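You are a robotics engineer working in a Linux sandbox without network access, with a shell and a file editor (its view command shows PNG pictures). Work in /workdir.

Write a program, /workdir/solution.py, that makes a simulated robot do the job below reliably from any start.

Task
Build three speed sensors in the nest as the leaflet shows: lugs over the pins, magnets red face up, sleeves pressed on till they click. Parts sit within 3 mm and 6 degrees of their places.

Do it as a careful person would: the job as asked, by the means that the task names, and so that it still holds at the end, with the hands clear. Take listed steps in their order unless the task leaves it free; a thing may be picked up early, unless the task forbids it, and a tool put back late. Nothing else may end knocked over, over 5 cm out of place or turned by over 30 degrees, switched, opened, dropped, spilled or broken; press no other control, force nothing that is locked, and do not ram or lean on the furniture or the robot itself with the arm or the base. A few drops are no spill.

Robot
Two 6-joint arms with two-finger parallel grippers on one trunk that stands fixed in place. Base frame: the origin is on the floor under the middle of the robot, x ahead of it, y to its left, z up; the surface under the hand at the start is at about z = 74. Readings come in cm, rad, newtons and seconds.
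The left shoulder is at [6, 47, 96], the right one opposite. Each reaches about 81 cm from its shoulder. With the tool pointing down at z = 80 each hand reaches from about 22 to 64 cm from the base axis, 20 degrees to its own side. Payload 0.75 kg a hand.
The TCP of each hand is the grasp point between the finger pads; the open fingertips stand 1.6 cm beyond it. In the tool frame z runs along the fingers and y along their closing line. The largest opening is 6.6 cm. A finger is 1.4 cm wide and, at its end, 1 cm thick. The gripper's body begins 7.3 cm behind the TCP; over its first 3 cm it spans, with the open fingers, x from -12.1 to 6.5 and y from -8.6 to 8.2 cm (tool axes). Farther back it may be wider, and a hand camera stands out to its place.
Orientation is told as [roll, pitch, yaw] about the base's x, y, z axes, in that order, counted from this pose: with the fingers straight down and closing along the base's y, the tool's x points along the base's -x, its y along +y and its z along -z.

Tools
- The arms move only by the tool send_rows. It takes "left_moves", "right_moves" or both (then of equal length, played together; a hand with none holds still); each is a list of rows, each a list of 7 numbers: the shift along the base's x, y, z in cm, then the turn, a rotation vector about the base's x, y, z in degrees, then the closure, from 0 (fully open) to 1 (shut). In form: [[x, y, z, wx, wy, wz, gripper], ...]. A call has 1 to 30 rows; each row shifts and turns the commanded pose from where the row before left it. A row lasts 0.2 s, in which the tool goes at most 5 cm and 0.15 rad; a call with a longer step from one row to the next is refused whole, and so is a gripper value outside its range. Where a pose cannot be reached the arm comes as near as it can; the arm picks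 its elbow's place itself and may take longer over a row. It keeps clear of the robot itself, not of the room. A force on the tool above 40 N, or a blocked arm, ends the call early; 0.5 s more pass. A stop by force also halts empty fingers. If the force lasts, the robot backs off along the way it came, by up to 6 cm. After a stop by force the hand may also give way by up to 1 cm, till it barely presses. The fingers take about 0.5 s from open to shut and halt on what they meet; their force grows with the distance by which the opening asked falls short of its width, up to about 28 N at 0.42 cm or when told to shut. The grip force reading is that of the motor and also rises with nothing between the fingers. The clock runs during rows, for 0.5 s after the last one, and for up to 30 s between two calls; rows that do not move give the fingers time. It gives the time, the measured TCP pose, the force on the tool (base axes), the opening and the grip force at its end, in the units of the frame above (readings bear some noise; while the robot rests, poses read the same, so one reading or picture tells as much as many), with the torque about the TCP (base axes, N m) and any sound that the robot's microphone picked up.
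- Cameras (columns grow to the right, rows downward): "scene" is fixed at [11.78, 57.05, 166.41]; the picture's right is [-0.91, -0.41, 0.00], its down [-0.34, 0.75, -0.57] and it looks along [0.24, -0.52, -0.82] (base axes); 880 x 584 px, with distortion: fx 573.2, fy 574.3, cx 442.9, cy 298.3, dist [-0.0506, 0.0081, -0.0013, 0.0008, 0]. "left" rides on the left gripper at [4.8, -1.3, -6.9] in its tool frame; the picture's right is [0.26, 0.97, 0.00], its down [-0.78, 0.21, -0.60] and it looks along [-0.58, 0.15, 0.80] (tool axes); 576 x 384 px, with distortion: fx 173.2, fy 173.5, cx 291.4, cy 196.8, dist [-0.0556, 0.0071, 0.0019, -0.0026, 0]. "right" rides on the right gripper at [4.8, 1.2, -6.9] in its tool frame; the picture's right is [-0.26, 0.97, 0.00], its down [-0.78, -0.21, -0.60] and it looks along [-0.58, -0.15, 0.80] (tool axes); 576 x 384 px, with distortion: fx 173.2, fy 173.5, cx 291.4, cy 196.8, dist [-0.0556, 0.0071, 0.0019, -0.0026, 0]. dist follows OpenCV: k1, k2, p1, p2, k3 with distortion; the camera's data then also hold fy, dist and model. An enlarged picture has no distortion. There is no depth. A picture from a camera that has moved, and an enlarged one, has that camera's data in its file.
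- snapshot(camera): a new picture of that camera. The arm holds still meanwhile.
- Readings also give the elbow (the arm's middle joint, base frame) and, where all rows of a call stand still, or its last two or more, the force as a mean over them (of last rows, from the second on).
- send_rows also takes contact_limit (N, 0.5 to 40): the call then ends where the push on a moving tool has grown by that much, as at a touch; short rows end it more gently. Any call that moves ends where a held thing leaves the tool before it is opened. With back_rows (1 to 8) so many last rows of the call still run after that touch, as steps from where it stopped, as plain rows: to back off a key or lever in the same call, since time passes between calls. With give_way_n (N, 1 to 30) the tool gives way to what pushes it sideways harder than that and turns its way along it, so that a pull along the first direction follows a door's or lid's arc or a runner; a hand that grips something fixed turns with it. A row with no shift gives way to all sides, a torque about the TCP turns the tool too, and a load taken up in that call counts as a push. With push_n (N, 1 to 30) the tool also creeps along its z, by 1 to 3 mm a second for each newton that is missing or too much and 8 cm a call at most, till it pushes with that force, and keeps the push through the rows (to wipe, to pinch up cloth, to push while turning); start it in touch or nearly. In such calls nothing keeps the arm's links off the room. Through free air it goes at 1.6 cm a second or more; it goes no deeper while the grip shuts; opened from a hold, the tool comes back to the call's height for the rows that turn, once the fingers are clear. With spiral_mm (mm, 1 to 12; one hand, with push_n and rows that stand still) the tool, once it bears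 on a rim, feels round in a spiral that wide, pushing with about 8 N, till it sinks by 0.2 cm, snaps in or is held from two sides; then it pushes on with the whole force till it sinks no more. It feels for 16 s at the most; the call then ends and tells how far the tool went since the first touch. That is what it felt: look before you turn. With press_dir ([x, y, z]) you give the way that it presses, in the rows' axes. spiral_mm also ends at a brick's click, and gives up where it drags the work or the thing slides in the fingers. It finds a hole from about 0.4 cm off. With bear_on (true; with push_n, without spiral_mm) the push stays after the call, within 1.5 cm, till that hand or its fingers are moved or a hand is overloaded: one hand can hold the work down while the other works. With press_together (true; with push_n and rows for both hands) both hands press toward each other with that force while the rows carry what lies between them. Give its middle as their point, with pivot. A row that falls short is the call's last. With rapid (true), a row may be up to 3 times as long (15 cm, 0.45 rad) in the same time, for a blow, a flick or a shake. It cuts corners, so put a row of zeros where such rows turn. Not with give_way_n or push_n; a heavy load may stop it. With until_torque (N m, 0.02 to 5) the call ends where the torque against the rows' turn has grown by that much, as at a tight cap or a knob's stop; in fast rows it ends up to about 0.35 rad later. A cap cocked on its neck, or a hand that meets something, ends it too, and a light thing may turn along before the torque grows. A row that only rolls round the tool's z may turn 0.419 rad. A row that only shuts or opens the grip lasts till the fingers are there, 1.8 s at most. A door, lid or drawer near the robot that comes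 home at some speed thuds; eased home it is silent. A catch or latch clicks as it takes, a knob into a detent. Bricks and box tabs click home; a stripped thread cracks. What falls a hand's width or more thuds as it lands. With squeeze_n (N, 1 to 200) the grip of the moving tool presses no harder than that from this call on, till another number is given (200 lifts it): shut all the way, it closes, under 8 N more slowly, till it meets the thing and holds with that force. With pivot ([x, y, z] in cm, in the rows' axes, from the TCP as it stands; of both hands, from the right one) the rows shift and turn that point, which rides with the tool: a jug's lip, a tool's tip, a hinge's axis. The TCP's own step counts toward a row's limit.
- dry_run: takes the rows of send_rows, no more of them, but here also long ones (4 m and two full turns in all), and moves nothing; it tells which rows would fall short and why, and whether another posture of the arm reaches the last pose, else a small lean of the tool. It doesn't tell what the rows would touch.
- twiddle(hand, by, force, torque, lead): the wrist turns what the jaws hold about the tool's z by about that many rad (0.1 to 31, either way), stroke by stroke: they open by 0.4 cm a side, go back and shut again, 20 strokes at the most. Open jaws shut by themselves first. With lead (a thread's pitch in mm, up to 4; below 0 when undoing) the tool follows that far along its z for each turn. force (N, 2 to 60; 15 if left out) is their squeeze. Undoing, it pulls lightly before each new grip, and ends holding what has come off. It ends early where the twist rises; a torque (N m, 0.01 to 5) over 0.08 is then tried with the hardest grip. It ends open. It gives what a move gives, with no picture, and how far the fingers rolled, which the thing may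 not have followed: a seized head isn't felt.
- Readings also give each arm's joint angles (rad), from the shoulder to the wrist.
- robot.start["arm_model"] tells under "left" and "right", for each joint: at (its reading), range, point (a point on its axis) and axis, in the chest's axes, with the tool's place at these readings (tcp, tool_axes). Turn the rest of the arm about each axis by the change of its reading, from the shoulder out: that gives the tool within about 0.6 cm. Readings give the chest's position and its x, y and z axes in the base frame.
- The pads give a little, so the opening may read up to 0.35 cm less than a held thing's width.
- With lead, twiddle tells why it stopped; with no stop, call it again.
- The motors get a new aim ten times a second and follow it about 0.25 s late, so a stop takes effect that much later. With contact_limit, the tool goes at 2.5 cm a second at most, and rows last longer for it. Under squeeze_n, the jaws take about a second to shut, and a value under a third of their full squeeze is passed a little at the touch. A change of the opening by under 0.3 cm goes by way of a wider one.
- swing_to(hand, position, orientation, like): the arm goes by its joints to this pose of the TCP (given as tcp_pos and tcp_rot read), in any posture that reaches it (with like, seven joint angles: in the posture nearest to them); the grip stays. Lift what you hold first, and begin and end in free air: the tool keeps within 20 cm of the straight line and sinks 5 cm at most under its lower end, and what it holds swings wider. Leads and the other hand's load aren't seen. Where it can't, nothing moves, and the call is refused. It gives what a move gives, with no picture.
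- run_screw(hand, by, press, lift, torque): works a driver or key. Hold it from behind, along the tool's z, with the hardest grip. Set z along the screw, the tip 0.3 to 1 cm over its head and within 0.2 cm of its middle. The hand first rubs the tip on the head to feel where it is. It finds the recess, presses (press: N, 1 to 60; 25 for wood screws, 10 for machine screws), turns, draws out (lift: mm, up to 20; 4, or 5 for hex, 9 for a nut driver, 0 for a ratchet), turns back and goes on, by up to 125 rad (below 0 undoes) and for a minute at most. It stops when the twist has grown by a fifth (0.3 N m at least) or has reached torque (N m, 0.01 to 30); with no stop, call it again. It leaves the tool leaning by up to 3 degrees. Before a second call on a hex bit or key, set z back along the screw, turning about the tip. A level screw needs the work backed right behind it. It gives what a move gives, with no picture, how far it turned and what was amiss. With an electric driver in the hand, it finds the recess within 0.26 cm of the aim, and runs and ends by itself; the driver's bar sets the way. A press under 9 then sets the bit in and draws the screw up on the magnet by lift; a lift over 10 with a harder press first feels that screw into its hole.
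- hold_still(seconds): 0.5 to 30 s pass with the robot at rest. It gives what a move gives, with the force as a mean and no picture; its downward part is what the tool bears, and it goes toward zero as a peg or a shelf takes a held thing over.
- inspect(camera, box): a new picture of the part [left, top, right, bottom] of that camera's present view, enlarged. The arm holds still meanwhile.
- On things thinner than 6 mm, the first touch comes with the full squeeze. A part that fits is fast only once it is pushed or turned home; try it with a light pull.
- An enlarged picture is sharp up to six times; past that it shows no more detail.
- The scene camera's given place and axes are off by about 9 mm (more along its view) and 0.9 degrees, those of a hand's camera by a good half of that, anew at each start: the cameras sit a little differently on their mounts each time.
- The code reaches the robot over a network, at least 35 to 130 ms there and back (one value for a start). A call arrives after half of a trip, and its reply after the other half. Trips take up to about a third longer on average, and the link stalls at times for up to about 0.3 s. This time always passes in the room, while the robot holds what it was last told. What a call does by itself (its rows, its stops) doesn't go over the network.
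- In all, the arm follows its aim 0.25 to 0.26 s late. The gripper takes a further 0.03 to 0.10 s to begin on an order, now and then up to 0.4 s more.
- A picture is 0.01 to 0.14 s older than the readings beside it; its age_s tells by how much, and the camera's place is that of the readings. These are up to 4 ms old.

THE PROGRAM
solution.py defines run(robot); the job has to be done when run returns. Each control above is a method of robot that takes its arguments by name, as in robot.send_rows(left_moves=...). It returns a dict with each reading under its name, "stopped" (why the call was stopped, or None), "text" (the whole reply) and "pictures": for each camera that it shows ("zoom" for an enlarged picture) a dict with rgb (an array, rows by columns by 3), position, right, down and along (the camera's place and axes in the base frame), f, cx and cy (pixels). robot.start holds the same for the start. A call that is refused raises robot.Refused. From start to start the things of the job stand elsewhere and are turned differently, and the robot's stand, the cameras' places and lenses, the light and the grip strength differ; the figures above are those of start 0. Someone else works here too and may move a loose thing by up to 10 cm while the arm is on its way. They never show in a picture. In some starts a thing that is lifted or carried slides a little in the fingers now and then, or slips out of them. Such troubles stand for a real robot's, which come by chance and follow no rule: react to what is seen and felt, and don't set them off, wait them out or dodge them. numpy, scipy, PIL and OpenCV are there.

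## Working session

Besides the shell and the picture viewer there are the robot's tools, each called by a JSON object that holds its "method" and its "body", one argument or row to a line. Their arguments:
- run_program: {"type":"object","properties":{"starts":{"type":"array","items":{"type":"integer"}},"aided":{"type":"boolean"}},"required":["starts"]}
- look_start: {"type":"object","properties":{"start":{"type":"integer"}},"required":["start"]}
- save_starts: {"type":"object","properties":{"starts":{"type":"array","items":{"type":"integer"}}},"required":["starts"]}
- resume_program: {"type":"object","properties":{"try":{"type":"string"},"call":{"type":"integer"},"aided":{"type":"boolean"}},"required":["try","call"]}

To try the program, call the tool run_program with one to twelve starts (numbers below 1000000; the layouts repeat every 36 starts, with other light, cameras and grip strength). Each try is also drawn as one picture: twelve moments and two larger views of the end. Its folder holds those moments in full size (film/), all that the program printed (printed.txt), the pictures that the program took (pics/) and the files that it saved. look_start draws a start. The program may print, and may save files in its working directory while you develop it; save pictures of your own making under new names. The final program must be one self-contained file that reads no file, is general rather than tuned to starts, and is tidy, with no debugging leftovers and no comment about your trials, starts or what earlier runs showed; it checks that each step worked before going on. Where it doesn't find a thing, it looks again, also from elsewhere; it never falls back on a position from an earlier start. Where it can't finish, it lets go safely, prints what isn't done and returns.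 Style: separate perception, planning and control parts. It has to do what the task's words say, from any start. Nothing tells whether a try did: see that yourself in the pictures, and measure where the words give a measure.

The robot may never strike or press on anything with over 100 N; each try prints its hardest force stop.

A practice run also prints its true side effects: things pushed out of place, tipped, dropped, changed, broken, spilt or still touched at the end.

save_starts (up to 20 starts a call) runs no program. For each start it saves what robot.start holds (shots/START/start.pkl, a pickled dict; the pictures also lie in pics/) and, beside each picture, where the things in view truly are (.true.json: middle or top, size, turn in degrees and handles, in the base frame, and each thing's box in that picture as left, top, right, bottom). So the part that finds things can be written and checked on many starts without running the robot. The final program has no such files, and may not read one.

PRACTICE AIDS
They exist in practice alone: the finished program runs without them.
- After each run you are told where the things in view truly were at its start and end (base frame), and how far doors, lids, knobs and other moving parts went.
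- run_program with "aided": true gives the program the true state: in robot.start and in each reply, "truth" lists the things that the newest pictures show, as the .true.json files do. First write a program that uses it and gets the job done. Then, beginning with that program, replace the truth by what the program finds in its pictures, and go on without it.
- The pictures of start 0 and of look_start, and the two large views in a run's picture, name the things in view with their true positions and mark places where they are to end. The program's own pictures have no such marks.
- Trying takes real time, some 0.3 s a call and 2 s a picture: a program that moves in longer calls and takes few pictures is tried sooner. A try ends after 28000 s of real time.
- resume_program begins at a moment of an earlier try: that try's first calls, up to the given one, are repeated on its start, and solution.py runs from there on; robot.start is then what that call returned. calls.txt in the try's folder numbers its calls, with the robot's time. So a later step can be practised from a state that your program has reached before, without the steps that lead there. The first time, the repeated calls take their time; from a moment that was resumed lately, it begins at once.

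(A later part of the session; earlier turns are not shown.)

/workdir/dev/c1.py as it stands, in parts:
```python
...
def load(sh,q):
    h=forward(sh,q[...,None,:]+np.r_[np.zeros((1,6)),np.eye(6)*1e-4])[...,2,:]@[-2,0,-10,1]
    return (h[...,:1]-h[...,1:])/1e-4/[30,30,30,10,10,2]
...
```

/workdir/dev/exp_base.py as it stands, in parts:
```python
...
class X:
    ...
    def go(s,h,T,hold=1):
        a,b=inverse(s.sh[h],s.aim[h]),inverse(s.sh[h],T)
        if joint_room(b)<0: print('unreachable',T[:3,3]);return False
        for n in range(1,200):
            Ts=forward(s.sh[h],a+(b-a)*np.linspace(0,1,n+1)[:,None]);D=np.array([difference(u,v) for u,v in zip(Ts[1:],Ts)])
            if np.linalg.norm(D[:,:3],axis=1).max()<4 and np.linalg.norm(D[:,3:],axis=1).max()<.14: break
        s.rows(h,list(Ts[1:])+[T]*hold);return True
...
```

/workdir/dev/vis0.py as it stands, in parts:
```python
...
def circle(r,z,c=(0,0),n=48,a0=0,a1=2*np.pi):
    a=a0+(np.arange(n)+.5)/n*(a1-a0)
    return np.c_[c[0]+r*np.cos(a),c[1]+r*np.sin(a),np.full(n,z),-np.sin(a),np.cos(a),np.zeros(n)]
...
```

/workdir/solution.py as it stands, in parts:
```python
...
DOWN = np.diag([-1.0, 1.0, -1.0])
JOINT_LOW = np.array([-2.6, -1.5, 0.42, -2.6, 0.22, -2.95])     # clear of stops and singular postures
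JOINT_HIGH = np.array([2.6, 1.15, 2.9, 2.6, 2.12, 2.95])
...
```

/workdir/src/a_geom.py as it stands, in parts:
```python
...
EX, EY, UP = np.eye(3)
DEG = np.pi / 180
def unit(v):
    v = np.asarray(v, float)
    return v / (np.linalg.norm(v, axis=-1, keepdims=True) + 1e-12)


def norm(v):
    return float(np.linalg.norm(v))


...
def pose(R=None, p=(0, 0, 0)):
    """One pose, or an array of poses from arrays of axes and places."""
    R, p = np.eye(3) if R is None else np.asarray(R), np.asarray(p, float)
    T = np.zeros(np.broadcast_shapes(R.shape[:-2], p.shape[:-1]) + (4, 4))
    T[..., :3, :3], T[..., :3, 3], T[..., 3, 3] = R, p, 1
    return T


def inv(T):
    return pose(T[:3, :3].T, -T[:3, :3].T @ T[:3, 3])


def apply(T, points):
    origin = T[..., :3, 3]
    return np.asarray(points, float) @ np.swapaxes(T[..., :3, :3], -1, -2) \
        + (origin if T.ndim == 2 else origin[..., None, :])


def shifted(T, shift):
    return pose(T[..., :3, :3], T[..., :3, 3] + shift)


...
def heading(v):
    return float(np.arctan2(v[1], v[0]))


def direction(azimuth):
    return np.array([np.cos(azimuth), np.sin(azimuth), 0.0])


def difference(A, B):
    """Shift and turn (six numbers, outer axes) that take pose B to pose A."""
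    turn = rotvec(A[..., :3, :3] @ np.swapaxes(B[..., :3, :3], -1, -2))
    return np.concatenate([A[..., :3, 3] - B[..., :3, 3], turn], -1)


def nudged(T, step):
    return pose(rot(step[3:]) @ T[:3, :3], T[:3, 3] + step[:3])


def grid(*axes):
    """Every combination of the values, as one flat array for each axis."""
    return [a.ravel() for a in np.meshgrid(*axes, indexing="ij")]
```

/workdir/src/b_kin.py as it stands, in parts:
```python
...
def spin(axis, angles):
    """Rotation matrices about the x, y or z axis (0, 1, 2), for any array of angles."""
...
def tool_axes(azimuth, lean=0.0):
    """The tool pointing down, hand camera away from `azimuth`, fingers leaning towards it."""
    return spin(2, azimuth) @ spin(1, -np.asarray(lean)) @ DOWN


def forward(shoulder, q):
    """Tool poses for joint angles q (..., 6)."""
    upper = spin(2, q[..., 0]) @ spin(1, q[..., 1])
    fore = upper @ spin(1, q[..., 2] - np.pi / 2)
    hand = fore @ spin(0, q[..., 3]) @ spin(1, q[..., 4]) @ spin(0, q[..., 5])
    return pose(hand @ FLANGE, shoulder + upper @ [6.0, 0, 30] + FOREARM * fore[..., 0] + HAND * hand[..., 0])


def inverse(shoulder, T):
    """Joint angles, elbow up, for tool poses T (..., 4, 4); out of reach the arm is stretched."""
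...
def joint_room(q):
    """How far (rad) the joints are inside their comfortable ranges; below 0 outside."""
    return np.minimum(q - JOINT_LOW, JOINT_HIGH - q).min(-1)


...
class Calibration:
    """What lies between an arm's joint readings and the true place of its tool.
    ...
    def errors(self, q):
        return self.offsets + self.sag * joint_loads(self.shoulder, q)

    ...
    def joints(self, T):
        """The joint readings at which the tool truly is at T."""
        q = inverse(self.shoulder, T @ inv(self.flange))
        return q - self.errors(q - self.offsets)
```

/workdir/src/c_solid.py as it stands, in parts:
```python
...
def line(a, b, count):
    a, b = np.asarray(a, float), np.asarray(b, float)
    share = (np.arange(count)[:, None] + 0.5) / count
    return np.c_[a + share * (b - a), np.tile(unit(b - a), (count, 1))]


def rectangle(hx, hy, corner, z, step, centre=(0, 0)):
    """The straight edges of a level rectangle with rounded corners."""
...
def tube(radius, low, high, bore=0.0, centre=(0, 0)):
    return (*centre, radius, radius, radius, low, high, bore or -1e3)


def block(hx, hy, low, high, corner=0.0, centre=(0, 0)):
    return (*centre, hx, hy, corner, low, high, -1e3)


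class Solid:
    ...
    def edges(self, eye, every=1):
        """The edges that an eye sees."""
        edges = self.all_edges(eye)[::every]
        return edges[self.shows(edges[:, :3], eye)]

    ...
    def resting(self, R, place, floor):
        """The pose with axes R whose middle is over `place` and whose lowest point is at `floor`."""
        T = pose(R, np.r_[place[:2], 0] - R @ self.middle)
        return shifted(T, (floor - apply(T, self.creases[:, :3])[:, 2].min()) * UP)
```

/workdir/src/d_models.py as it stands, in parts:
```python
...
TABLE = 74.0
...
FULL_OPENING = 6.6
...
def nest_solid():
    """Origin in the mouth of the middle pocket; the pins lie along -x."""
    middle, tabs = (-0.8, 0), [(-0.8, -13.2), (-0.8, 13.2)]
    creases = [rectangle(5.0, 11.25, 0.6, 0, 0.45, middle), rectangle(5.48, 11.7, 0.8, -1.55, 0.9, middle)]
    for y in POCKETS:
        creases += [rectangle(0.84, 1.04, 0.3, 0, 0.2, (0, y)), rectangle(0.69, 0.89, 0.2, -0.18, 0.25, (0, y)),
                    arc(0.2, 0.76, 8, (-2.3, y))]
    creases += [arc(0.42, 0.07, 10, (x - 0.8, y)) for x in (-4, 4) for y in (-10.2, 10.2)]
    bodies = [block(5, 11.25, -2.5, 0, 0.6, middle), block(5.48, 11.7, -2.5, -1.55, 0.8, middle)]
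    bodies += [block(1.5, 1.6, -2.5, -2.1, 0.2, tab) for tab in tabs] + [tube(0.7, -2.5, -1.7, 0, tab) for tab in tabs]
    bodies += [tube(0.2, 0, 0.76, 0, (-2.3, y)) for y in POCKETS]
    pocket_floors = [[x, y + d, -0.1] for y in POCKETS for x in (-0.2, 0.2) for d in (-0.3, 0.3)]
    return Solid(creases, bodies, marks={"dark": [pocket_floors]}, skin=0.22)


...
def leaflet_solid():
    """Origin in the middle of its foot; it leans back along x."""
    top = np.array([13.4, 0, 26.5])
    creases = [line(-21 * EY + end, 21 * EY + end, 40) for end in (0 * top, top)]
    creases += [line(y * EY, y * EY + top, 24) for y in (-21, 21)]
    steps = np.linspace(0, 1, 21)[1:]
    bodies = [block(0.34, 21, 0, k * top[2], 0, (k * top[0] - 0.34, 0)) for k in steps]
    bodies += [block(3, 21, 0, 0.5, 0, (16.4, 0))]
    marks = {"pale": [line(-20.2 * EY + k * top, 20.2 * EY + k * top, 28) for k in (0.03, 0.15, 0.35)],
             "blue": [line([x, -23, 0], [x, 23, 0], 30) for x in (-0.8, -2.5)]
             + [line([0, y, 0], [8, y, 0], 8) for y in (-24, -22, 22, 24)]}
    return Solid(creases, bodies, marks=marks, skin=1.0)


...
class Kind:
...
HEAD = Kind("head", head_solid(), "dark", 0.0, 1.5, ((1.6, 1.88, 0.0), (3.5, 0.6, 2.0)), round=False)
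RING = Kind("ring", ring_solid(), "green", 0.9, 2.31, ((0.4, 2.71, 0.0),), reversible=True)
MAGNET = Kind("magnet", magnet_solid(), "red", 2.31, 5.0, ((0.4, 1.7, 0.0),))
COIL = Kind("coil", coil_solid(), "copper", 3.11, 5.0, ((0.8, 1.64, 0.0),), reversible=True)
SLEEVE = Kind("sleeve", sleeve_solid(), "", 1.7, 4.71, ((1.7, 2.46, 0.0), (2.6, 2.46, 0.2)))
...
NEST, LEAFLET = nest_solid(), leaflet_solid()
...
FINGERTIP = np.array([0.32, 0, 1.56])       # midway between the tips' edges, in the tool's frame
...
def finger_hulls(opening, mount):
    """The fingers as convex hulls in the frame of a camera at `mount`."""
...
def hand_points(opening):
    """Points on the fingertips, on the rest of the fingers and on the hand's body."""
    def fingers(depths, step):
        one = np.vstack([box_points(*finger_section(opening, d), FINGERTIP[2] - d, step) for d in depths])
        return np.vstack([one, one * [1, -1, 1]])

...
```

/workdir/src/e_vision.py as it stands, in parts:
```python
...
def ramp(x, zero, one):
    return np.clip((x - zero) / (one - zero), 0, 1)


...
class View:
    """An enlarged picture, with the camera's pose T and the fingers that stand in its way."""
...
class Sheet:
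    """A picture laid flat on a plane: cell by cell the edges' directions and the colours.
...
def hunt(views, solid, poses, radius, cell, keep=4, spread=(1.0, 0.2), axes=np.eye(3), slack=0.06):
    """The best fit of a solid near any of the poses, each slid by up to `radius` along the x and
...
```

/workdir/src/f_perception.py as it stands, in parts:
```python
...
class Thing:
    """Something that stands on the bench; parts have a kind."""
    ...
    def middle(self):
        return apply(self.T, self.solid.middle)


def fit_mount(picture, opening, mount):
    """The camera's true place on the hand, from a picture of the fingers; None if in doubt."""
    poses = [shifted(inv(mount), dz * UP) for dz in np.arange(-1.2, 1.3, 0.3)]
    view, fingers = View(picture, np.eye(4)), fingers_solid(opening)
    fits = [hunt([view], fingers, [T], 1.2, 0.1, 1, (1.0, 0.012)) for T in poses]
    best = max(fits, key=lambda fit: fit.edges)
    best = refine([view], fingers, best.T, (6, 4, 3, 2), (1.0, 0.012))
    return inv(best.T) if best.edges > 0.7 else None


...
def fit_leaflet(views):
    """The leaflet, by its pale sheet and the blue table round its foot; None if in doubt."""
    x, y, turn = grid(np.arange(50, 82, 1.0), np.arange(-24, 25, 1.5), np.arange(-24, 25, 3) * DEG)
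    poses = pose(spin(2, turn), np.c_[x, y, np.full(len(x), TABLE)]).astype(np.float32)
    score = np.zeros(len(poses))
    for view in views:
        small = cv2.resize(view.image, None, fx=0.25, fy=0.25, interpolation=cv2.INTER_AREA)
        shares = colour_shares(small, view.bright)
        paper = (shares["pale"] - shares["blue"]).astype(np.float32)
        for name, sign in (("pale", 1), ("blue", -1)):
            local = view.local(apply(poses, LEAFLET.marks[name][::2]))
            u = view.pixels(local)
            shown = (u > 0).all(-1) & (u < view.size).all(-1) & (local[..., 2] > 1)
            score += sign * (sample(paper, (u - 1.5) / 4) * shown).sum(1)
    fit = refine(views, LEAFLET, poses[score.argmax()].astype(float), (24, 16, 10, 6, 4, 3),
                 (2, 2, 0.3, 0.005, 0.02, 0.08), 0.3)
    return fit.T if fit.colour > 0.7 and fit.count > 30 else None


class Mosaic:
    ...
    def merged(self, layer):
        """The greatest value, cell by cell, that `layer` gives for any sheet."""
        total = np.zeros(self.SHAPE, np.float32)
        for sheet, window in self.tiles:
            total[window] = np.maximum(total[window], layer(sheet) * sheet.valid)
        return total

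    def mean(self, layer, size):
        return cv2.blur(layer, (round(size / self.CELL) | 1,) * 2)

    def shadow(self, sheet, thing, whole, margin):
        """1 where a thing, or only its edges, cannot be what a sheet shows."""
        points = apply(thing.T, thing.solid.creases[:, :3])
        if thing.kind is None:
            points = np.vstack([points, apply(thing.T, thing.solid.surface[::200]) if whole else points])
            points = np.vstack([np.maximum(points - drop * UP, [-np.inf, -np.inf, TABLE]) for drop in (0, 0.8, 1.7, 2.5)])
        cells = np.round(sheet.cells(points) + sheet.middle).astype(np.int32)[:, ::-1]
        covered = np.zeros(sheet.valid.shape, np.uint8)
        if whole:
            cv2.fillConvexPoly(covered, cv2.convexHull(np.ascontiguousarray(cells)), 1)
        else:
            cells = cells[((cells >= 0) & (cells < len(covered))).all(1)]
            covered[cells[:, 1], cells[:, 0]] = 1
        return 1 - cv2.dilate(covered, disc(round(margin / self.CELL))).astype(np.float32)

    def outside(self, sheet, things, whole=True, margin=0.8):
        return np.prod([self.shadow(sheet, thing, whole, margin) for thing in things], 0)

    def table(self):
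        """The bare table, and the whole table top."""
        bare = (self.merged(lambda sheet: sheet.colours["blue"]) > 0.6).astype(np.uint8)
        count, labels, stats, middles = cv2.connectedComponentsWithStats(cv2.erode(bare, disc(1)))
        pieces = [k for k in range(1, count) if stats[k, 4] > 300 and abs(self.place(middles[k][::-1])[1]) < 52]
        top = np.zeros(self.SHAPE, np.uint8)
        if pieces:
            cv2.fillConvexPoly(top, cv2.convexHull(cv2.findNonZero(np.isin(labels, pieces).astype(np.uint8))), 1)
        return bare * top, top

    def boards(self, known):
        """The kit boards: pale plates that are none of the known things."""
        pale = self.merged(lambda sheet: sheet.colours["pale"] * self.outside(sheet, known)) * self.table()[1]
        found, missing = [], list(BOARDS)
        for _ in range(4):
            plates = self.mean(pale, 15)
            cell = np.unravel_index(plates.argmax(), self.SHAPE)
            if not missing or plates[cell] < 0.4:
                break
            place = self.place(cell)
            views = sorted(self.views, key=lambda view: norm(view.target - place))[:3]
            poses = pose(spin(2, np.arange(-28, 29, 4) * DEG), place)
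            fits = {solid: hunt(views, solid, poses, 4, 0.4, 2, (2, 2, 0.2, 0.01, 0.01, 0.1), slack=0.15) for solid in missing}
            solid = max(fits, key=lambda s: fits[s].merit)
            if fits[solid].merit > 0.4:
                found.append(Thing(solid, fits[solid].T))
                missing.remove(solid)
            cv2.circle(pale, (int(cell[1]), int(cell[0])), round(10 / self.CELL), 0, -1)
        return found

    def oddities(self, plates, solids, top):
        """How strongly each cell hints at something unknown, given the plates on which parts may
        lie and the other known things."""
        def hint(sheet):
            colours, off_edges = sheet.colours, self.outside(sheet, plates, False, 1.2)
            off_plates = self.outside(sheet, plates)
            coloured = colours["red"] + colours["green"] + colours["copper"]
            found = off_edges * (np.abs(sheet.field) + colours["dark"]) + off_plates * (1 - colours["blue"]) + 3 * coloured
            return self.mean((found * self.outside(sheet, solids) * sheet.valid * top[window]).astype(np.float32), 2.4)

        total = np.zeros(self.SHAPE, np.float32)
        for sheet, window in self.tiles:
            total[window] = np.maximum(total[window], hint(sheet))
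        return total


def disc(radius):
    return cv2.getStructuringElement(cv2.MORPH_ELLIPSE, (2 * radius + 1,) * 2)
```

View /tmp/m.png

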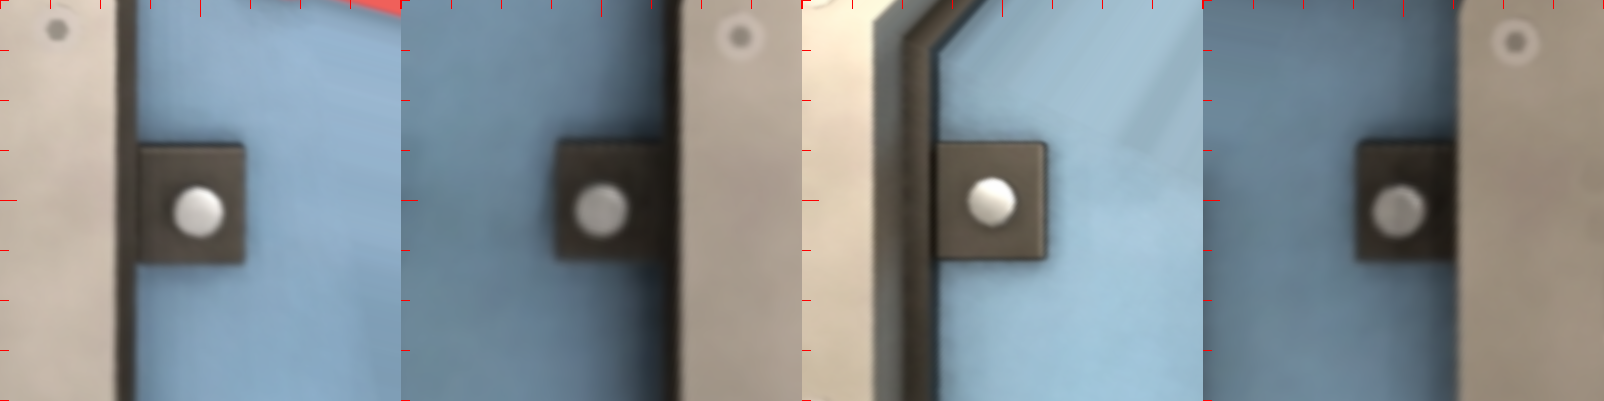

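```bash
cd /workdir; python3 - <<'E'
s=open('src/d_models.py').read()
s=s.replace("[(-0.8, -13.2), (-0.8, 13.2)]","[(-0.8, -12.9), (-0.8, 12.9)]").replace("block(1.5, 1.6, -2.5, -2.1, 0.2, tab)","block(1.2, 1.0, -2.5, -2.1, 0, tab)").replace("tube(0.7, -2.5, -1.7, 0, tab)","tube(0.55, -2.5, -1.7, 0, tab)")
s=s.replace("    bodies = [block(5, 11.25","    creases += [rectangle(1.2, 1.0, 0.1, -2.2, 0.7, tab) for tab in tabs]\n    bodies = [block(5, 11.25")
s=s.replace("top = np.array([13.4, 0, 26.5])","top = np.array([14.0, 0, 26.3])").replace("block(0.34, 21, 0, k * top[2], 0, (k * top[0] - 0.34, 0))","block(0.6, 21, 0, k * top[2], 0, (k * top[0] - 0.6, 0))")
open('src/d_models.py','w').write(s)
s=open('src/f_perception.py').read()
s=s.replace('''def fit_mount(''','''def white_balance(rgb):
    """Gains that give the table, the background of this picture, its usual blue."""
    logs = np.log(np.asarray(rgb, float)[::4, ::4].reshape(-1, 3) + 8)
    logs = logs[logs.max(1) > np.percentile(logs.max(1), 70) - 0.5]
    blueness = logs[:, 2] - logs[:, 0]
    table = logs[(blueness >= np.percentile(blueness, 50)) & (blueness <= np.percentile(blueness, 85))]
    cast = np.median(table - table[:, 1:2], 0) - [-0.22, 0, 0.16]
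    return np.exp(-np.clip(cast, -0.15, 0.15)).astype(np.float32)


def fit_mount(''',1)
s=s.replace("    return fit.T if fit.colour > 0.7 and fit.count > 30 else None","    return levelled(fit.T, TABLE) if fit.colour > 0.7 and fit.count > 30 else None").replace("Thing(solid, fits[solid].T))","Thing(solid, levelled(fits[solid].T, TABLE)))")
a=s.index("    def shadow(");b=s.index("    def table(self)")
s=s[:a]+'''    def outside(self, sheet, things, whole=True, margin=0.8):
        """1 where a sheet shows none of the things or, if not `whole`, none of their edges."""
        covered = np.zeros(sheet.valid.shape, np.uint8)
        for thing in things:
            points = apply(thing.T, thing.solid.creases[:, :3])
            if thing.kind is None:
                points = np.vstack([points - np.minimum(drop, points[:, 2:] - TABLE) * UP for drop in (0, 1, 2, 30)])
            cells = np.round(sheet.cells(points) + sheet.middle).astype(np.int32)
            if whole:
                cv2.fillConvexPoly(covered, cv2.convexHull(cells[:, ::-1].copy()), 1)
            else:
                covered[tuple(cells[((cells >= 0) & (cells < len(covered))).all(1)].T)] = 1
        return 1 - cv2.dilate(covered, disc(round(margin / self.CELL))).astype(np.float32)

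'''+s[b:]
a=s.index("    def oddities(");b=s.index("def disc(")
s=s[:a]+'''    def unseen(self, things):
        """1 where no picture shows the table, nor one of the things standing on it."""
        return 1 - self.merged(lambda sheet: 1) * 1.0 if not things else \\
            (1 - self.merged(lambda sheet: 1)) * (1 - self.merged(lambda sheet: 1 - self.outside(sheet, things)))

    def hints(self, plates, solids, region):
        """How strongly each cell of a region hints at an unknown part, given the plates on which
        parts may lie and the other known things."""
        total = np.zeros(self.SHAPE, np.float32)
        for sheet, window in self.tiles:
            colours = sheet.colours
            odd = self.outside(sheet, plates, False, 1.2) * (2 * np.abs(sheet.field) + colours["dark"]) \\
                + self.outside(sheet, plates) * (1 - colours["blue"]) \\
                + 3 * (colours["red"] + colours["green"] + colours["copper"])
            odd = (odd * self.outside(sheet, solids) * sheet.valid * region[window]).astype(np.float32)
            total[window] = np.maximum(total[window], self.mean(odd, 2.4) - self.mean(odd, 12))
        return total

    def peak(self, layer, spent, radius):
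        """The highest value of a layer and its place, leaving out the surroundings of spent places."""
        layer = layer.copy()
        for place in spent:
            cell = np.round((place[:2] - self.CORNER) / self.CELL).astype(int)
            cv2.circle(layer, (int(cell[1]), int(cell[0])), round(radius / self.CELL), 0, -1)
        cell = np.unravel_index(layer.argmax(), self.SHAPE)
        return layer[cell], self.place(cell)


'''+s[b:]
a=s.index("    def unseen(");b=s.index("    def hints(")
s=s[:a]+'''    def unseen(self):
        return 1 - self.merged(lambda sheet: 1)

'''+s[b:]
a=s.index("        found, missing = [], list(BOARDS)");b=s.index("    def unseen(")
s=s[:a]+'''        plates, found, spent = self.mean(pale, 15), {}, []
        while len(found) < len(BOARDS) and len(spent) < 4:
            share, place = self.peak(plates, spent, 14)
            if share < 0.4:
                break
            spent.append(place)
            views = sorted(self.views, key=lambda view: norm(view.target - place))[:3]
            poses = pose(spin(2, np.arange(-28, 29, 4) * DEG), place)
            fits = {solid: hunt(views, solid, poses, 4, 0.4, 2, (2, 2, 0.2, 0.01, 0.01, 0.1), slack=0.15)
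                    for solid in BOARDS if solid not in found}
            solid = max(fits, key=lambda s: fits[s].merit)
            if fits[solid].merit > 0.4:
                found[solid] = Thing(solid, levelled(fits[solid].T, TABLE))
        return list(found.values())

'''+s[b:]
a=s.index("def disc(")
s=s[:a]+'''def attitudes(kind, upright):
    """Axes that a part may have: standing, or tilted and lying in every direction."""
    turns = np.arange(0, 360, 15) * DEG
    if upright:
        R = spin(2, turns[:1] if kind.round else turns)
        return R if kind.reversible or not kind.round else np.vstack([R, R @ spin(0, np.pi)])
    if not kind.round:
        turn, tilt, roll = grid(turns, np.array([25, 50, 75, 100]) * DEG, turns[::2])
    else:
        turn, tilt, roll = grid(turns, np.array([25, 55, 90] + [] * kind.reversible) * DEG, [0.0])
    return spin(2, turn) @ spin(1, tilt) @ spin(2, roll)


def identify(views, place, floors, kinds):
    """The part that close pictures show near a place, standing on one of the floors; or None."""
    sheets = [Sheet(view, pose(None, [*place[:2], floors[0] + 0.8]), (2.5, 2.5), 0.15) for view in views]
    area = {name: min(sheet.colours[name].sum() for sheet in sheets[:2]) * 0.15 ** 2 for name in sheets[0].colours}
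    hinted = {RING: area["green"] > 0.3, MAGNET: area["red"] + area["dark"] > 0.3, COIL: area["copper"] > 0.02 or area["pale"] > 0.5,
              HEAD: area["dark"] > 2, SLEEVE: True}
    best = (Fit(None), None)
    for upright in (True, False):
        for kind in (kind for kind in kinds if hinted[kind]):
            poses = [kind.solid.resting(R, place, floor) for R in attitudes(kind, upright)
                     for floor in (floors if upright else floors[:1])]
            fit = hunt(views, kind.solid, poses, 2.4, 0.18, 4 if upright else 8)
            best = max(best, (fit, kind), key=lambda pair: pair[0].merit)
        if best[0].merit > 0.55:
            break
    return best
'''
open('src/f_perception.py','w').write(s)
s=open('src/a_geom.py').read()
s=s.replace('''def grid(''','''def levelled(T, height):
    """A pose set upright at a given height."""
    return pose(spin(2, heading(T[:3, 0])), [*T[:2, 3], height])


def disc(radius):
    return cv2.getStructuringElement(cv2.MORPH_ELLIPSE, (2 * radius + 1,) * 2)


def grid(''')
open('src/a_geom.py','w').write(s)
E
cat > src/g_planning.py <<'E'


# ======================================================================================
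# PLANNING: room to move, viewpoints, routes and grasps
# ======================================================================================

SAFE_HEIGHT = TABLE + 7.6       # above every part, also one that has not been seen


class Terrain:
    """The height of everything on the bench, widened by several margins."""
    CELL, CORNER, SHAPE = 0.2, np.array([-10.0, -80.0]), (560, 800)
    MARGINS = (0.0, 0.2, 0.6, 1.0, 1.6, 3.0)
    TIGHT = ((1, 0.08), (2, 0.3), (3, 0.8))     # for tips, fingers and body: margin's index, room below
    EASY = ((2, 0.08), (3, 0.5), (4, 1.8))
    WIDE = ((4, 0.5), (4, 0.5), (5, 2.0))

    def __init__(self, things):
        x = self.CORNER[0] + self.CELL * np.arange(self.SHAPE[0])[:, None]
        heights = np.full(self.SHAPE, TABLE, np.float32) + 11 * (x < 14)
        if not any(thing.solid is LEAFLET for thing in things):
            heights += np.clip(2 * (x - 54), 0, 27)
        heights = heights.astype(np.float32)
        for shoulder in SHOULDERS.values():
            cv2.circle(heights, [int(k) for k in self.cells(shoulder)[::-1]], round(9 / self.CELL), 102, -1)
        for thing in things:
            points = apply(thing.T, thing.solid.surface)
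            np.maximum.at(heights, self.cells(points), points[:, 2].astype(np.float32))
        self.layers = [heights]
        for step in np.diff(self.MARGINS):
            self.layers.append(cv2.dilate(self.layers[-1], disc(round(step / self.CELL))))

    def cells(self, points):
        return tuple(np.clip(((points[..., k] - self.CORNER[k]) / self.CELL + 0.5).astype(np.int32),
                             0, self.SHAPE[k] - 1) for k in (0, 1))

    def height(self, points, margin=0):
        return self.layers[margin][self.cells(points)]

    def room(self, tools, opening, needs, floor=TABLE, load=None):
        """By how much the hand, and a load of points, could sink at each of the tool poses."""
        groups = list(zip(hand_points(round(opening, 1)), needs))
        room = np.full(len(tools), np.inf)
        for points, (margin, below) in groups + ([] if load is None else [(load, needs[0])]):
            places = apply(tools, points)
            room = np.minimum(room, (places[..., 2] - np.maximum(self.height(places, margin), floor)).min(1) - below)
        return room

    def floors(self, place):
        """The heights on which a part near a place may stand, lowest first."""
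        near = self.height(place + np.c_[(*grid(*[np.arange(-2, 2.1, 0.4)] * 2, [0.0]),)])
        levels, counts = np.unique(near.round(1), return_counts=True)
        return [float(level) for level in levels[counts >= min(8, counts.max())]]

    def settled(self, thing):
        """A part's pose, with the small error in its height taken out."""
        points = apply(thing.T, thing.solid.surface)
        gap = np.percentile(points[:, 2] - self.height(points), 0.3)
        return shifted(thing.T, -np.clip(gap, -0.3, 0.3) * UP)


def viewpoints(arm, terrain, point, distances):
    """Tool poses from which an arm's camera has a free view of a point: poses, joints, sight lines, costs."""
    turn, lean, aside, distance = grid(np.arange(-100, 101, 20) * DEG, np.arange(-20, 51, 10) * DEG,
                                       (-0.45, 0, 0.45), distances)
    R = tool_axes(heading(point - arm.shoulder) + turn, lean)
    rays = (R @ unit(np.c_[np.full(len(R), -0.16), aside, np.ones(len(R))])[..., None])[..., 0]
    tools = pose(R, point - rays * distance[:, None] - R @ arm.mount[:3, 3])
    q = inverse(arm.shoulder, tools)
    way = point - rays[:, None] * np.arange(5.0, 20)[:, None]
    good = (joint_room(q) > 0.03) & (rays[:, 2] < -0.6) & (terrain.height(way, 3) < way[..., 2]).all(1)
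    good[good] = terrain.room(tools[good], FULL_OPENING, terrain.WIDE, SAFE_HEIGHT) > 0
    costs = 0.4 * np.abs(aside) + 2 * (distance / distances[0] - 1) + 0.2 * np.abs(q - arm.q).max(1)
    return tools[good], q[good], rays[good], costs[good]


def best_viewpoint(arm, terrain, point, distance, slant, others=()):
    """A viewpoint about `slant` off the vertical that differs from other views, and its cost."""
    tools, _, rays, costs = viewpoints(arm, terrain, point, distance * np.array([1, 1.15, 1.35, 1.6]))
    if not len(tools):
        return None, np.inf
    costs = costs + 1.5 * np.abs(np.arccos(-rays[:, 2]) - slant)
    for view in others:
        costs += 4 * np.maximum(0.7 - np.arccos(np.clip(rays @ unit(point - view.eye), -1, 1)), 0)
    return tools[costs.argmin()], costs.min()


def novel_viewpoint(arm, terrain, point, earlier):
    """The viewpoint whose joint angles differ most from the earlier ones."""
    tools, q, rays, _ = viewpoints(arm, terrain, point, (23, 27, 32))
    gaps = np.linalg.norm((q[:, None] - np.array(earlier)) * [2, 2, 2, 1, 1.5, 0.6], axis=2).min(1)
    return tools[(gaps - 10 * (rays[:, 2] > -0.76)).argmax()]


def joint_line(corners):
    """Joint angles all along straight lines from corner to corner."""
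    legs = [np.linspace(a, b, int(np.abs(b - a).max() / 0.025) + 2)[1:] for a, b in zip(corners, corners[1:])]
    return np.vstack([corners[0], *legs])


def route(arm, terrain, goal, load=None):
    """Joint angles along the way to a tool pose, higher and closer to the robot where need be."""
    ends, best = (arm.tool, goal), (-np.inf, None)
    for rise, draw in ((0, 0), (2, 0), (4, 0), (4, 5), (8, 3), (8, 10), (14, 8), (14, 16), (22, 14)):
        vias = []
        for T in ends:
            outward = unit((T[:3, 3] - arm.shoulder) * [1, 1, 0])
            spare = np.clip((T[:3, 3] - arm.shoulder) @ outward - 36, 0, draw)
            vias.append(shifted(T, rise * UP - spare * outward))
        corners = inverse(arm.shoulder, np.array([ends[0], *vias, ends[1]]))
        corners[1:3] = np.clip(corners[1:3], JOINT_LOW, JOINT_HIGH) if rise else corners[[0, 3]]
        path = joint_line(corners)
        room = terrain.room(forward(arm.shoulder, path), arm.width, terrain.WIDE, SAFE_HEIGHT - 0.8, load)
        shortfall = room.min() - min(room[0], room[-1], 0)
        if shortfall > -0.15:
            return path
        best = max(best, (shortfall, path), key=lambda pair: pair[0])
    return best[1]


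def hover_over(tool, opening, load=None):
    """A tool pose raised till the hand and its load are clear of all parts."""
    points = np.vstack([*hand_points(round(opening, 1)), *([] if load is None else [load])])
    return shifted(tool, max(SAFE_HEIGHT + 0.9 - apply(tool, points)[:, 2].min(), 0) * UP)


def work_costs(arm, terrain, tools, opening):
    """How awkward each tool pose is for fine work; infinite where it is out of reach or obstructed."""
    costs = np.full(len(tools), np.inf)
    rows = np.flatnonzero((tools[:, 2, 2] < -0.45) & (np.abs(tools[:, 2, 1]) < 0.6))
    q = inverse(arm.shoulder, tools[rows])
    rows, q = rows[joint_room(q) > 0], q[joint_room(q) > 0]
    good = joint_room(inverse(arm.shoulder, shifted(tools[rows], 7 * UP))) > -0.05
    good[good] = terrain.room(tools[rows[good]], opening, terrain.TIGHT) > 0
    rows, q = rows[good], q[good]
    cramped = terrain.room(tools[rows], opening, terrain.EASY) < 0
    costs[rows] = 1.5 * cramped + 2.5 * ramp(q[:, 2], 0.95, 0.42) + ramp(q[:, 4], 0.5, 0.22) \
        + 2 * np.arccos(np.clip(-tools[rows, 2, 2], -1, 1)) ** 2 + 4 * np.abs(tools[rows, 2, 1]) \
        + 0.1 * np.abs(q[:, 5]) + 0.1 * np.abs(q[:, 3]) + 0.5 * np.maximum(tools[rows, 2, 0], 0)
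    return costs


SPINS = pose(spin(2, np.arange(24) * 15 * DEG))
GRIP_ROOM = 1.2     # the fingers open this much wider than what they are to hold


@functools.cache
def grasps(kind):
    """Tool poses in a part's frame (spins x sorts), and for each sort the diameter held and a cost.

    All spins of a sort are equally good for a round part; for others each spin is a sort of its own.
    """
    pitch, hold = grid(np.arange(-180, 180, 7.5) * DEG, np.arange(len(kind.holds)))
    height, diameter, cost = np.array(kind.holds)[hold].T
    R = tool_axes(0 * pitch, pitch)
    pad = FINGERTIP + np.c_[0.26 * np.sin(2 * pitch), 0 * pitch, -0.35 * np.sin(pitch) ** 4]
    on_axis = (height - 0.1 * np.cos(pitch) ** 3)[:, None] * UP
    tools = SPINS[:, None] @ pose(R, on_axis - (R @ pad[..., None])[..., 0])
    if kind.round:
        return tools, diameter, cost
    tools, diameter, cost = tools.reshape(-1, 4, 4), np.tile(diameter, len(SPINS)), np.tile(cost, len(SPINS))
    free = [kind.solid.distance(apply(T, np.vstack(hand_points(round(d + 0.3, 1))[:2]))).min() > 0.1
            for T, d in zip(tools, diameter)]
    return tools[None, free], diameter[free], cost[free]


def squared(kind, T, across):
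    """The pose of a round part, turned about its own axis so that its y is nearest to `across`."""
    if not kind.round:
        return T
    return T @ pose(spin(2, heading(across @ T[:3, :3]) - np.pi / 2))


def grasp_costs(arm, terrain, kind, T):
    """The cost of each grasp (spins x sorts) on a part at pose T."""
    tools, diameters, _ = grasps(kind)
    costs = np.empty(tools.shape[:2])
    for diameter in set(diameters):
        sorts = diameters == diameter
        costs[:, sorts] = work_costs(arm, terrain, (T @ tools[:, sorts]).reshape(-1, 4, 4),
                                     diameter + GRIP_ROOM).reshape(len(tools), -1)
    return costs


def flipped(kind, T):
    return T @ pose(spin(0, np.pi), 2 * kind.solid.middle[2] * UP)


def seats(kind, station):
    seat = station @ pose(None, kind.seat * UP)
    return [seat, flipped(kind, seat)] if kind.reversible else [seat]


def rests(part, spots):
    """Poses in which a part can be put down on the way, each with a cost."""
    kind, turns = part.kind, SPINS[::2, :3, :3]
    if kind.round:
        ways = [(np.eye(3), 0), (spin(0, np.pi), 0.5), *((R @ spin(1, np.pi / 2), 2) for R in turns)]
    else:
        ways = [(R, 0) for R in turns]
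        lies_flat = apply(part.T, kind.solid.creases[:, :3])[:, 2].min() < TABLE + 0.4 and part.T[2, 2] < 0.8
        ways += [(R @ part.T[:3, :3], 2) for R in turns if lies_flat]
    return [(kind.solid.resting(R, spot, TABLE), 4 + cost + risk) for spot, cost in spots for R, risk in ways]


class Journey:
    """The cheapest ways for a part into its seat, by way of rests on the table if they are given.

    stops: the poses that it may be taken to; onward: for each, the cost from there to the seat.
    """

    def __init__(self, arms, terrain, kind, station, stopovers=()):
        self.arms, self.terrain, self.kind = arms, terrain, kind
        ends = seats(kind, station)
        self.stops, self.ends = np.array(ends + [T for T, _ in stopovers]), len(ends)
        extra = np.array([0.0] * len(ends) + [cost for _, cost in stopovers])
        tables = np.array([[grasp_costs(arm, terrain, kind, T).min(0) for T in self.stops] for arm in arms])
        self.onward = np.where(extra > 0, np.inf, 0)
        for _ in range(3):
            self.in_hand = (tables + self.onward[:, None]).min(1) + grasps(kind)[2]
            self.onward = np.where(extra > 0, extra + (tables + self.in_hand[:, None]).min((0, 2)), 0)

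    def best_grasp(self, terrain, T, arms=None, near=None):
        """(cost, arm, tool in the part's frame, diameter) for a part at T; `near` is a tool pose to keep to."""
        tools, diameters, _ = grasps(self.kind)
        tools = inv(T) @ squared(self.kind, T, np.cross(UP, T[:3, 2]) + 1e-6 * EY) @ tools
        options = []
        for arm in arms or self.arms:
            costs = grasp_costs(arm, terrain, self.kind, T @ tools[0, 0] @ inv(grasps(self.kind)[0][0, 0])) \
                + self.in_hand[self.arms.index(arm)]
            if near is not None:
                costs += np.linalg.norm((T @ tools - near)[..., :3, :3], axis=(2, 3))
            best = np.unravel_index(costs.argmin(), costs.shape)
            options.append((costs[best], arm, tools[best], diameters[best[1]]))
        return min(options, key=lambda option: option[0])

    def best_stop(self, arm, held, opening):
        """Where to take a part that sits at `held` in the tool's frame: its pose there, and whether
        that is its seat; None if there is no such place."""
        grasp = inv(squared(self.kind, held, EY))
        turns = SPINS if self.kind.round else SPINS[:1]
        tools = (self.stops[:, None] @ turns @ grasp).reshape(-1, 4, 4)
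        costs = work_costs(arm, self.terrain, tools, opening) + np.repeat(self.onward, len(turns))
        best = costs.argmin()
        return (tools[best] @ held, best // len(turns) < self.ends) if np.isfinite(costs[best]) else None
E
cat > src/h_control.py <<'E'


# ======================================================================================
# CONTROL: one arm with its gripper and its camera
# ======================================================================================

class Setback(Exception):
    """A step went wrong in a way that calls for a new look and a new try."""


class Lost(Setback):
    """The part has left the fingers."""


class Arm:
    """An arm, steered by its joints. Each joint follows its aim only beyond a dead band, so the
    aim is kept that far ahead of where the joint is to go."""
    DEAD_BAND = np.array([3.5, 16, 9, 4, 5, 5.5]) / 1000
    STIFFNESS = np.array([43, 265, 227, 10, 37, 10.4]) * 100      # N cm per rad
    SQUEEZE = 20

    def __init__(self, robot, side):
        self.robot, self.side, self.shoulder = robot, side, SHOULDERS[side]
        self.calibration = Calibration(self.shoulder)
        self.opening, self.grip = FULL_OPENING, None
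        self.note(robot.start)
        self.aim = inverse(self.shoulder, shifted(forward(self.shoulder, self.q), 0.9 * UP))
        self.lens = {key: value for key, value in robot.start["pictures"][side].items() if key != "rgb"}
        self.frame = np.array(robot.start["pictures"][side]["rgb"].shape[1::-1])
        self.mount = self.stated_mount = inv(forward(self.shoulder, self.q)) @ self.stated_pose(self.lens)
        self.gains = np.ones(3, np.float32)

    def note(self, reply):
        axes = Rotation.from_euler("xyz", reply[self.side + "_tcp_rot"]).as_matrix() @ DOWN
        self.q = inverse(self.shoulder, pose(axes, reply[self.side + "_tcp_pos"]))
        self.width, self.reply = reply[self.side + "_width"], reply

    @property
    def tool(self):
        return self.calibration.tool(self.q)

    # ---- camera

    @staticmethod
    def stated_pose(picture):
        u, _, v = np.linalg.svd(np.array([picture[axis] for axis in ("right", "down", "along")]).T)
        return pose(u @ v, picture["position"])

    def enlarge(self, point, half):
        """An enlarged picture that shows `half` cm above and below a point in the tool's frame."""
        local = apply(inv(self.mount), point)
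        slopes = local[:2] / max(local[2], 1)
        centre = slopes * (1 + self.lens["dist"][0] * min(slopes @ slopes, 3)) * self.lens["f"]
        size = np.clip(half / norm(local) * self.lens["f"] / self.frame[1], 1 / 12, 0.49) * self.frame
        centre = np.clip(centre + [self.lens["cx"], self.lens["cy"]], size, self.frame - size)
        box = [float(edge) for edge in (*(centre - size), *(centre + size))]
        picture = self.robot.inspect(camera=self.side, box=box)["pictures"]["zoom"]
        self.q = inverse(self.shoulder, self.stated_pose(picture) @ inv(self.stated_mount))
        return dict(picture, rgb=picture["rgb"] * self.gains)

    def view(self, point, half):
        picture = self.enlarge(apply(inv(self.tool), point), half)
        view = View(picture, self.tool @ self.mount, finger_hulls(self.width, self.mount), point)
        view.q = self.q
        return view

    # ---- motion

    def play(self, aims):
        """Sends joint aims as rows. Raises a Setback if they are cut short."""
        for first in range(0, len(aims), 30):
            batch = np.vstack([self.aim, aims[first:first + 30]])
            poses = forward(self.shoulder, batch)
            rows = [[*step[:3], *step[3:] / DEG, 1 - self.opening / FULL_OPENING]
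                    for step in difference(poses[1:], poses[:-1])]
            self.note(self.robot.send_rows(**{self.side + "_moves": np.array(rows).tolist()}, squeeze_n=self.SQUEEZE))
            self.aim = self.q if self.reply["stopped"] else batch[-1]
            if self.grip is not None and self.width < 0.3 * self.grip:
                self.grip = None
                raise Lost("the part has slipped out of the fingers")
            if self.reply["stopped"]:
                raise Setback(f"the {self.side} arm was stopped: {self.reply['stopped']}")

    def follow(self, path, pace):
        """Moves through free air along a dense path of joint readings, at most `pace` cm a row."""
        poses = forward(self.shoulder, path)
        steps = difference(poses[1:], poses[:-1])
        lengths = np.maximum(np.linalg.norm(steps[:, :3], axis=1), 32 * np.linalg.norm(steps[:, 3:], axis=1))
        along = np.r_[0, np.cumsum(lengths + 1e-9)]
        speeds = np.ones(int(along[-1] / pace) + 3)
        speeds[[0, -1]], speeds[-2] = 0.35, 0.7
        marks = np.cumsum(speeds) / speeds.sum() * along[-1]
        start, aims, lead = self.q, [], np.clip(self.aim - self.q, -self.DEAD_BAND, self.DEAD_BAND)
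        for mark in marks:
            q = np.array([np.interp(mark, along, column) for column in path.T])
            lead = np.clip(lead + 8 * (q - start), -self.DEAD_BAND, self.DEAD_BAND)
            aims, start = aims + [q + lead], q
        self.play(np.array(aims + aims[-1:]))
        self.aim = self.q + lead

    def travel(self, path):
        """Follows a planned route of true joint angles."""
        readings = path - self.calibration.errors(path - self.calibration.offsets)
        goal = self.calibration.joints(forward(self.shoulder, path[-1]))
        share = np.linspace(0, 1, len(path))[:, None]
        readings += (1 - share) * (self.q - readings[0]) + share * (goal - readings[-1])
        self.follow(readings, 3.0 if self.grip is None else 2.2)

    def glide(self, goal, pace=1.2):
        """Moves the tool in a straight line."""
        start = self.tool
        way = difference(goal, start)
        poses = np.array([nudged(start, share * way) for share in np.linspace(0, 1, 12)[1:]])
        self.follow(np.vstack([self.q, self.calibration.joints(poses)]), pace)

    def step(self, goal):
        """One small move to a tool pose."""
        need = self.calibration.joints(goal) - self.calibration.joints(self.tool)
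        way = np.sign(need) * (np.abs(need) > 0.0007)
        slack = np.maximum(0.85 * self.DEAD_BAND - way * (self.aim - self.q), 0)
        self.play(np.array([self.aim + need + way * slack]))

    def miss(self, goal):
        """How far the fingertips are beside the vertical line through their place in a tool pose."""
        return norm((apply(self.tool, FINGERTIP) - apply(goal, FINGERTIP))[:2])

    def above(self, goal):
        return apply(self.tool, FINGERTIP)[2] - apply(goal, FINGERTIP)[2]

    def line_up(self, goal, height, tolerance):
        """Sinks onto the vertical line over a tool pose, till it is `height` above it."""
        for _ in range(24):
            left = self.above(goal) - height
            if left < 0.12 and self.miss(goal) < tolerance:
                return
            self.step(shifted(goal, (height + left - np.clip(left, 0.0, 0.35)) * UP))

    def lower(self, goal, steer_above=0.0):
        """Sinks to a tool pose or till it bears on something, and tells how far short it is.
        Below `steer_above` the hand gives way sideways to what guides its load."""
        stalls = 0
        while (left := self.above(goal)) > 0.05 and stalls < 2:
            drop = min(left, 0.3)
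            self.step(shifted(goal, (left - drop) * UP) if left > steer_above else shifted(self.tool, -drop * UP))
            stalls = stalls + 1 if left - self.above(goal) < 0.3 * drop else 0
        return left

    def bear(self, force):
        """Sets the aim so that the fingertips push with a force (N, base axes)."""
        tips = apply(self.calibration.tool(self.q + 1e-4 * np.eye(7, 6, -1)), FINGERTIP[None])[:, 0]
        aim = self.q + (tips[1:] - tips[0]) / 1e-4 @ force / self.STIFFNESS
        rows = int(np.abs(aim - self.aim).max() / 0.015) + 1
        self.play(np.linspace(self.aim, aim, rows + 1)[1:])

    # ---- gripper

    def open(self, opening):
        self.grip = None
        if abs(opening - self.opening) > 0.05:
            self.opening = min(opening, FULL_OPENING)
            self.play(np.array([self.aim] * 2))

    def close(self):
        self.opening = 0.0
        self.play(np.array([self.aim] * 3))
E
```

```text
(no output)
```

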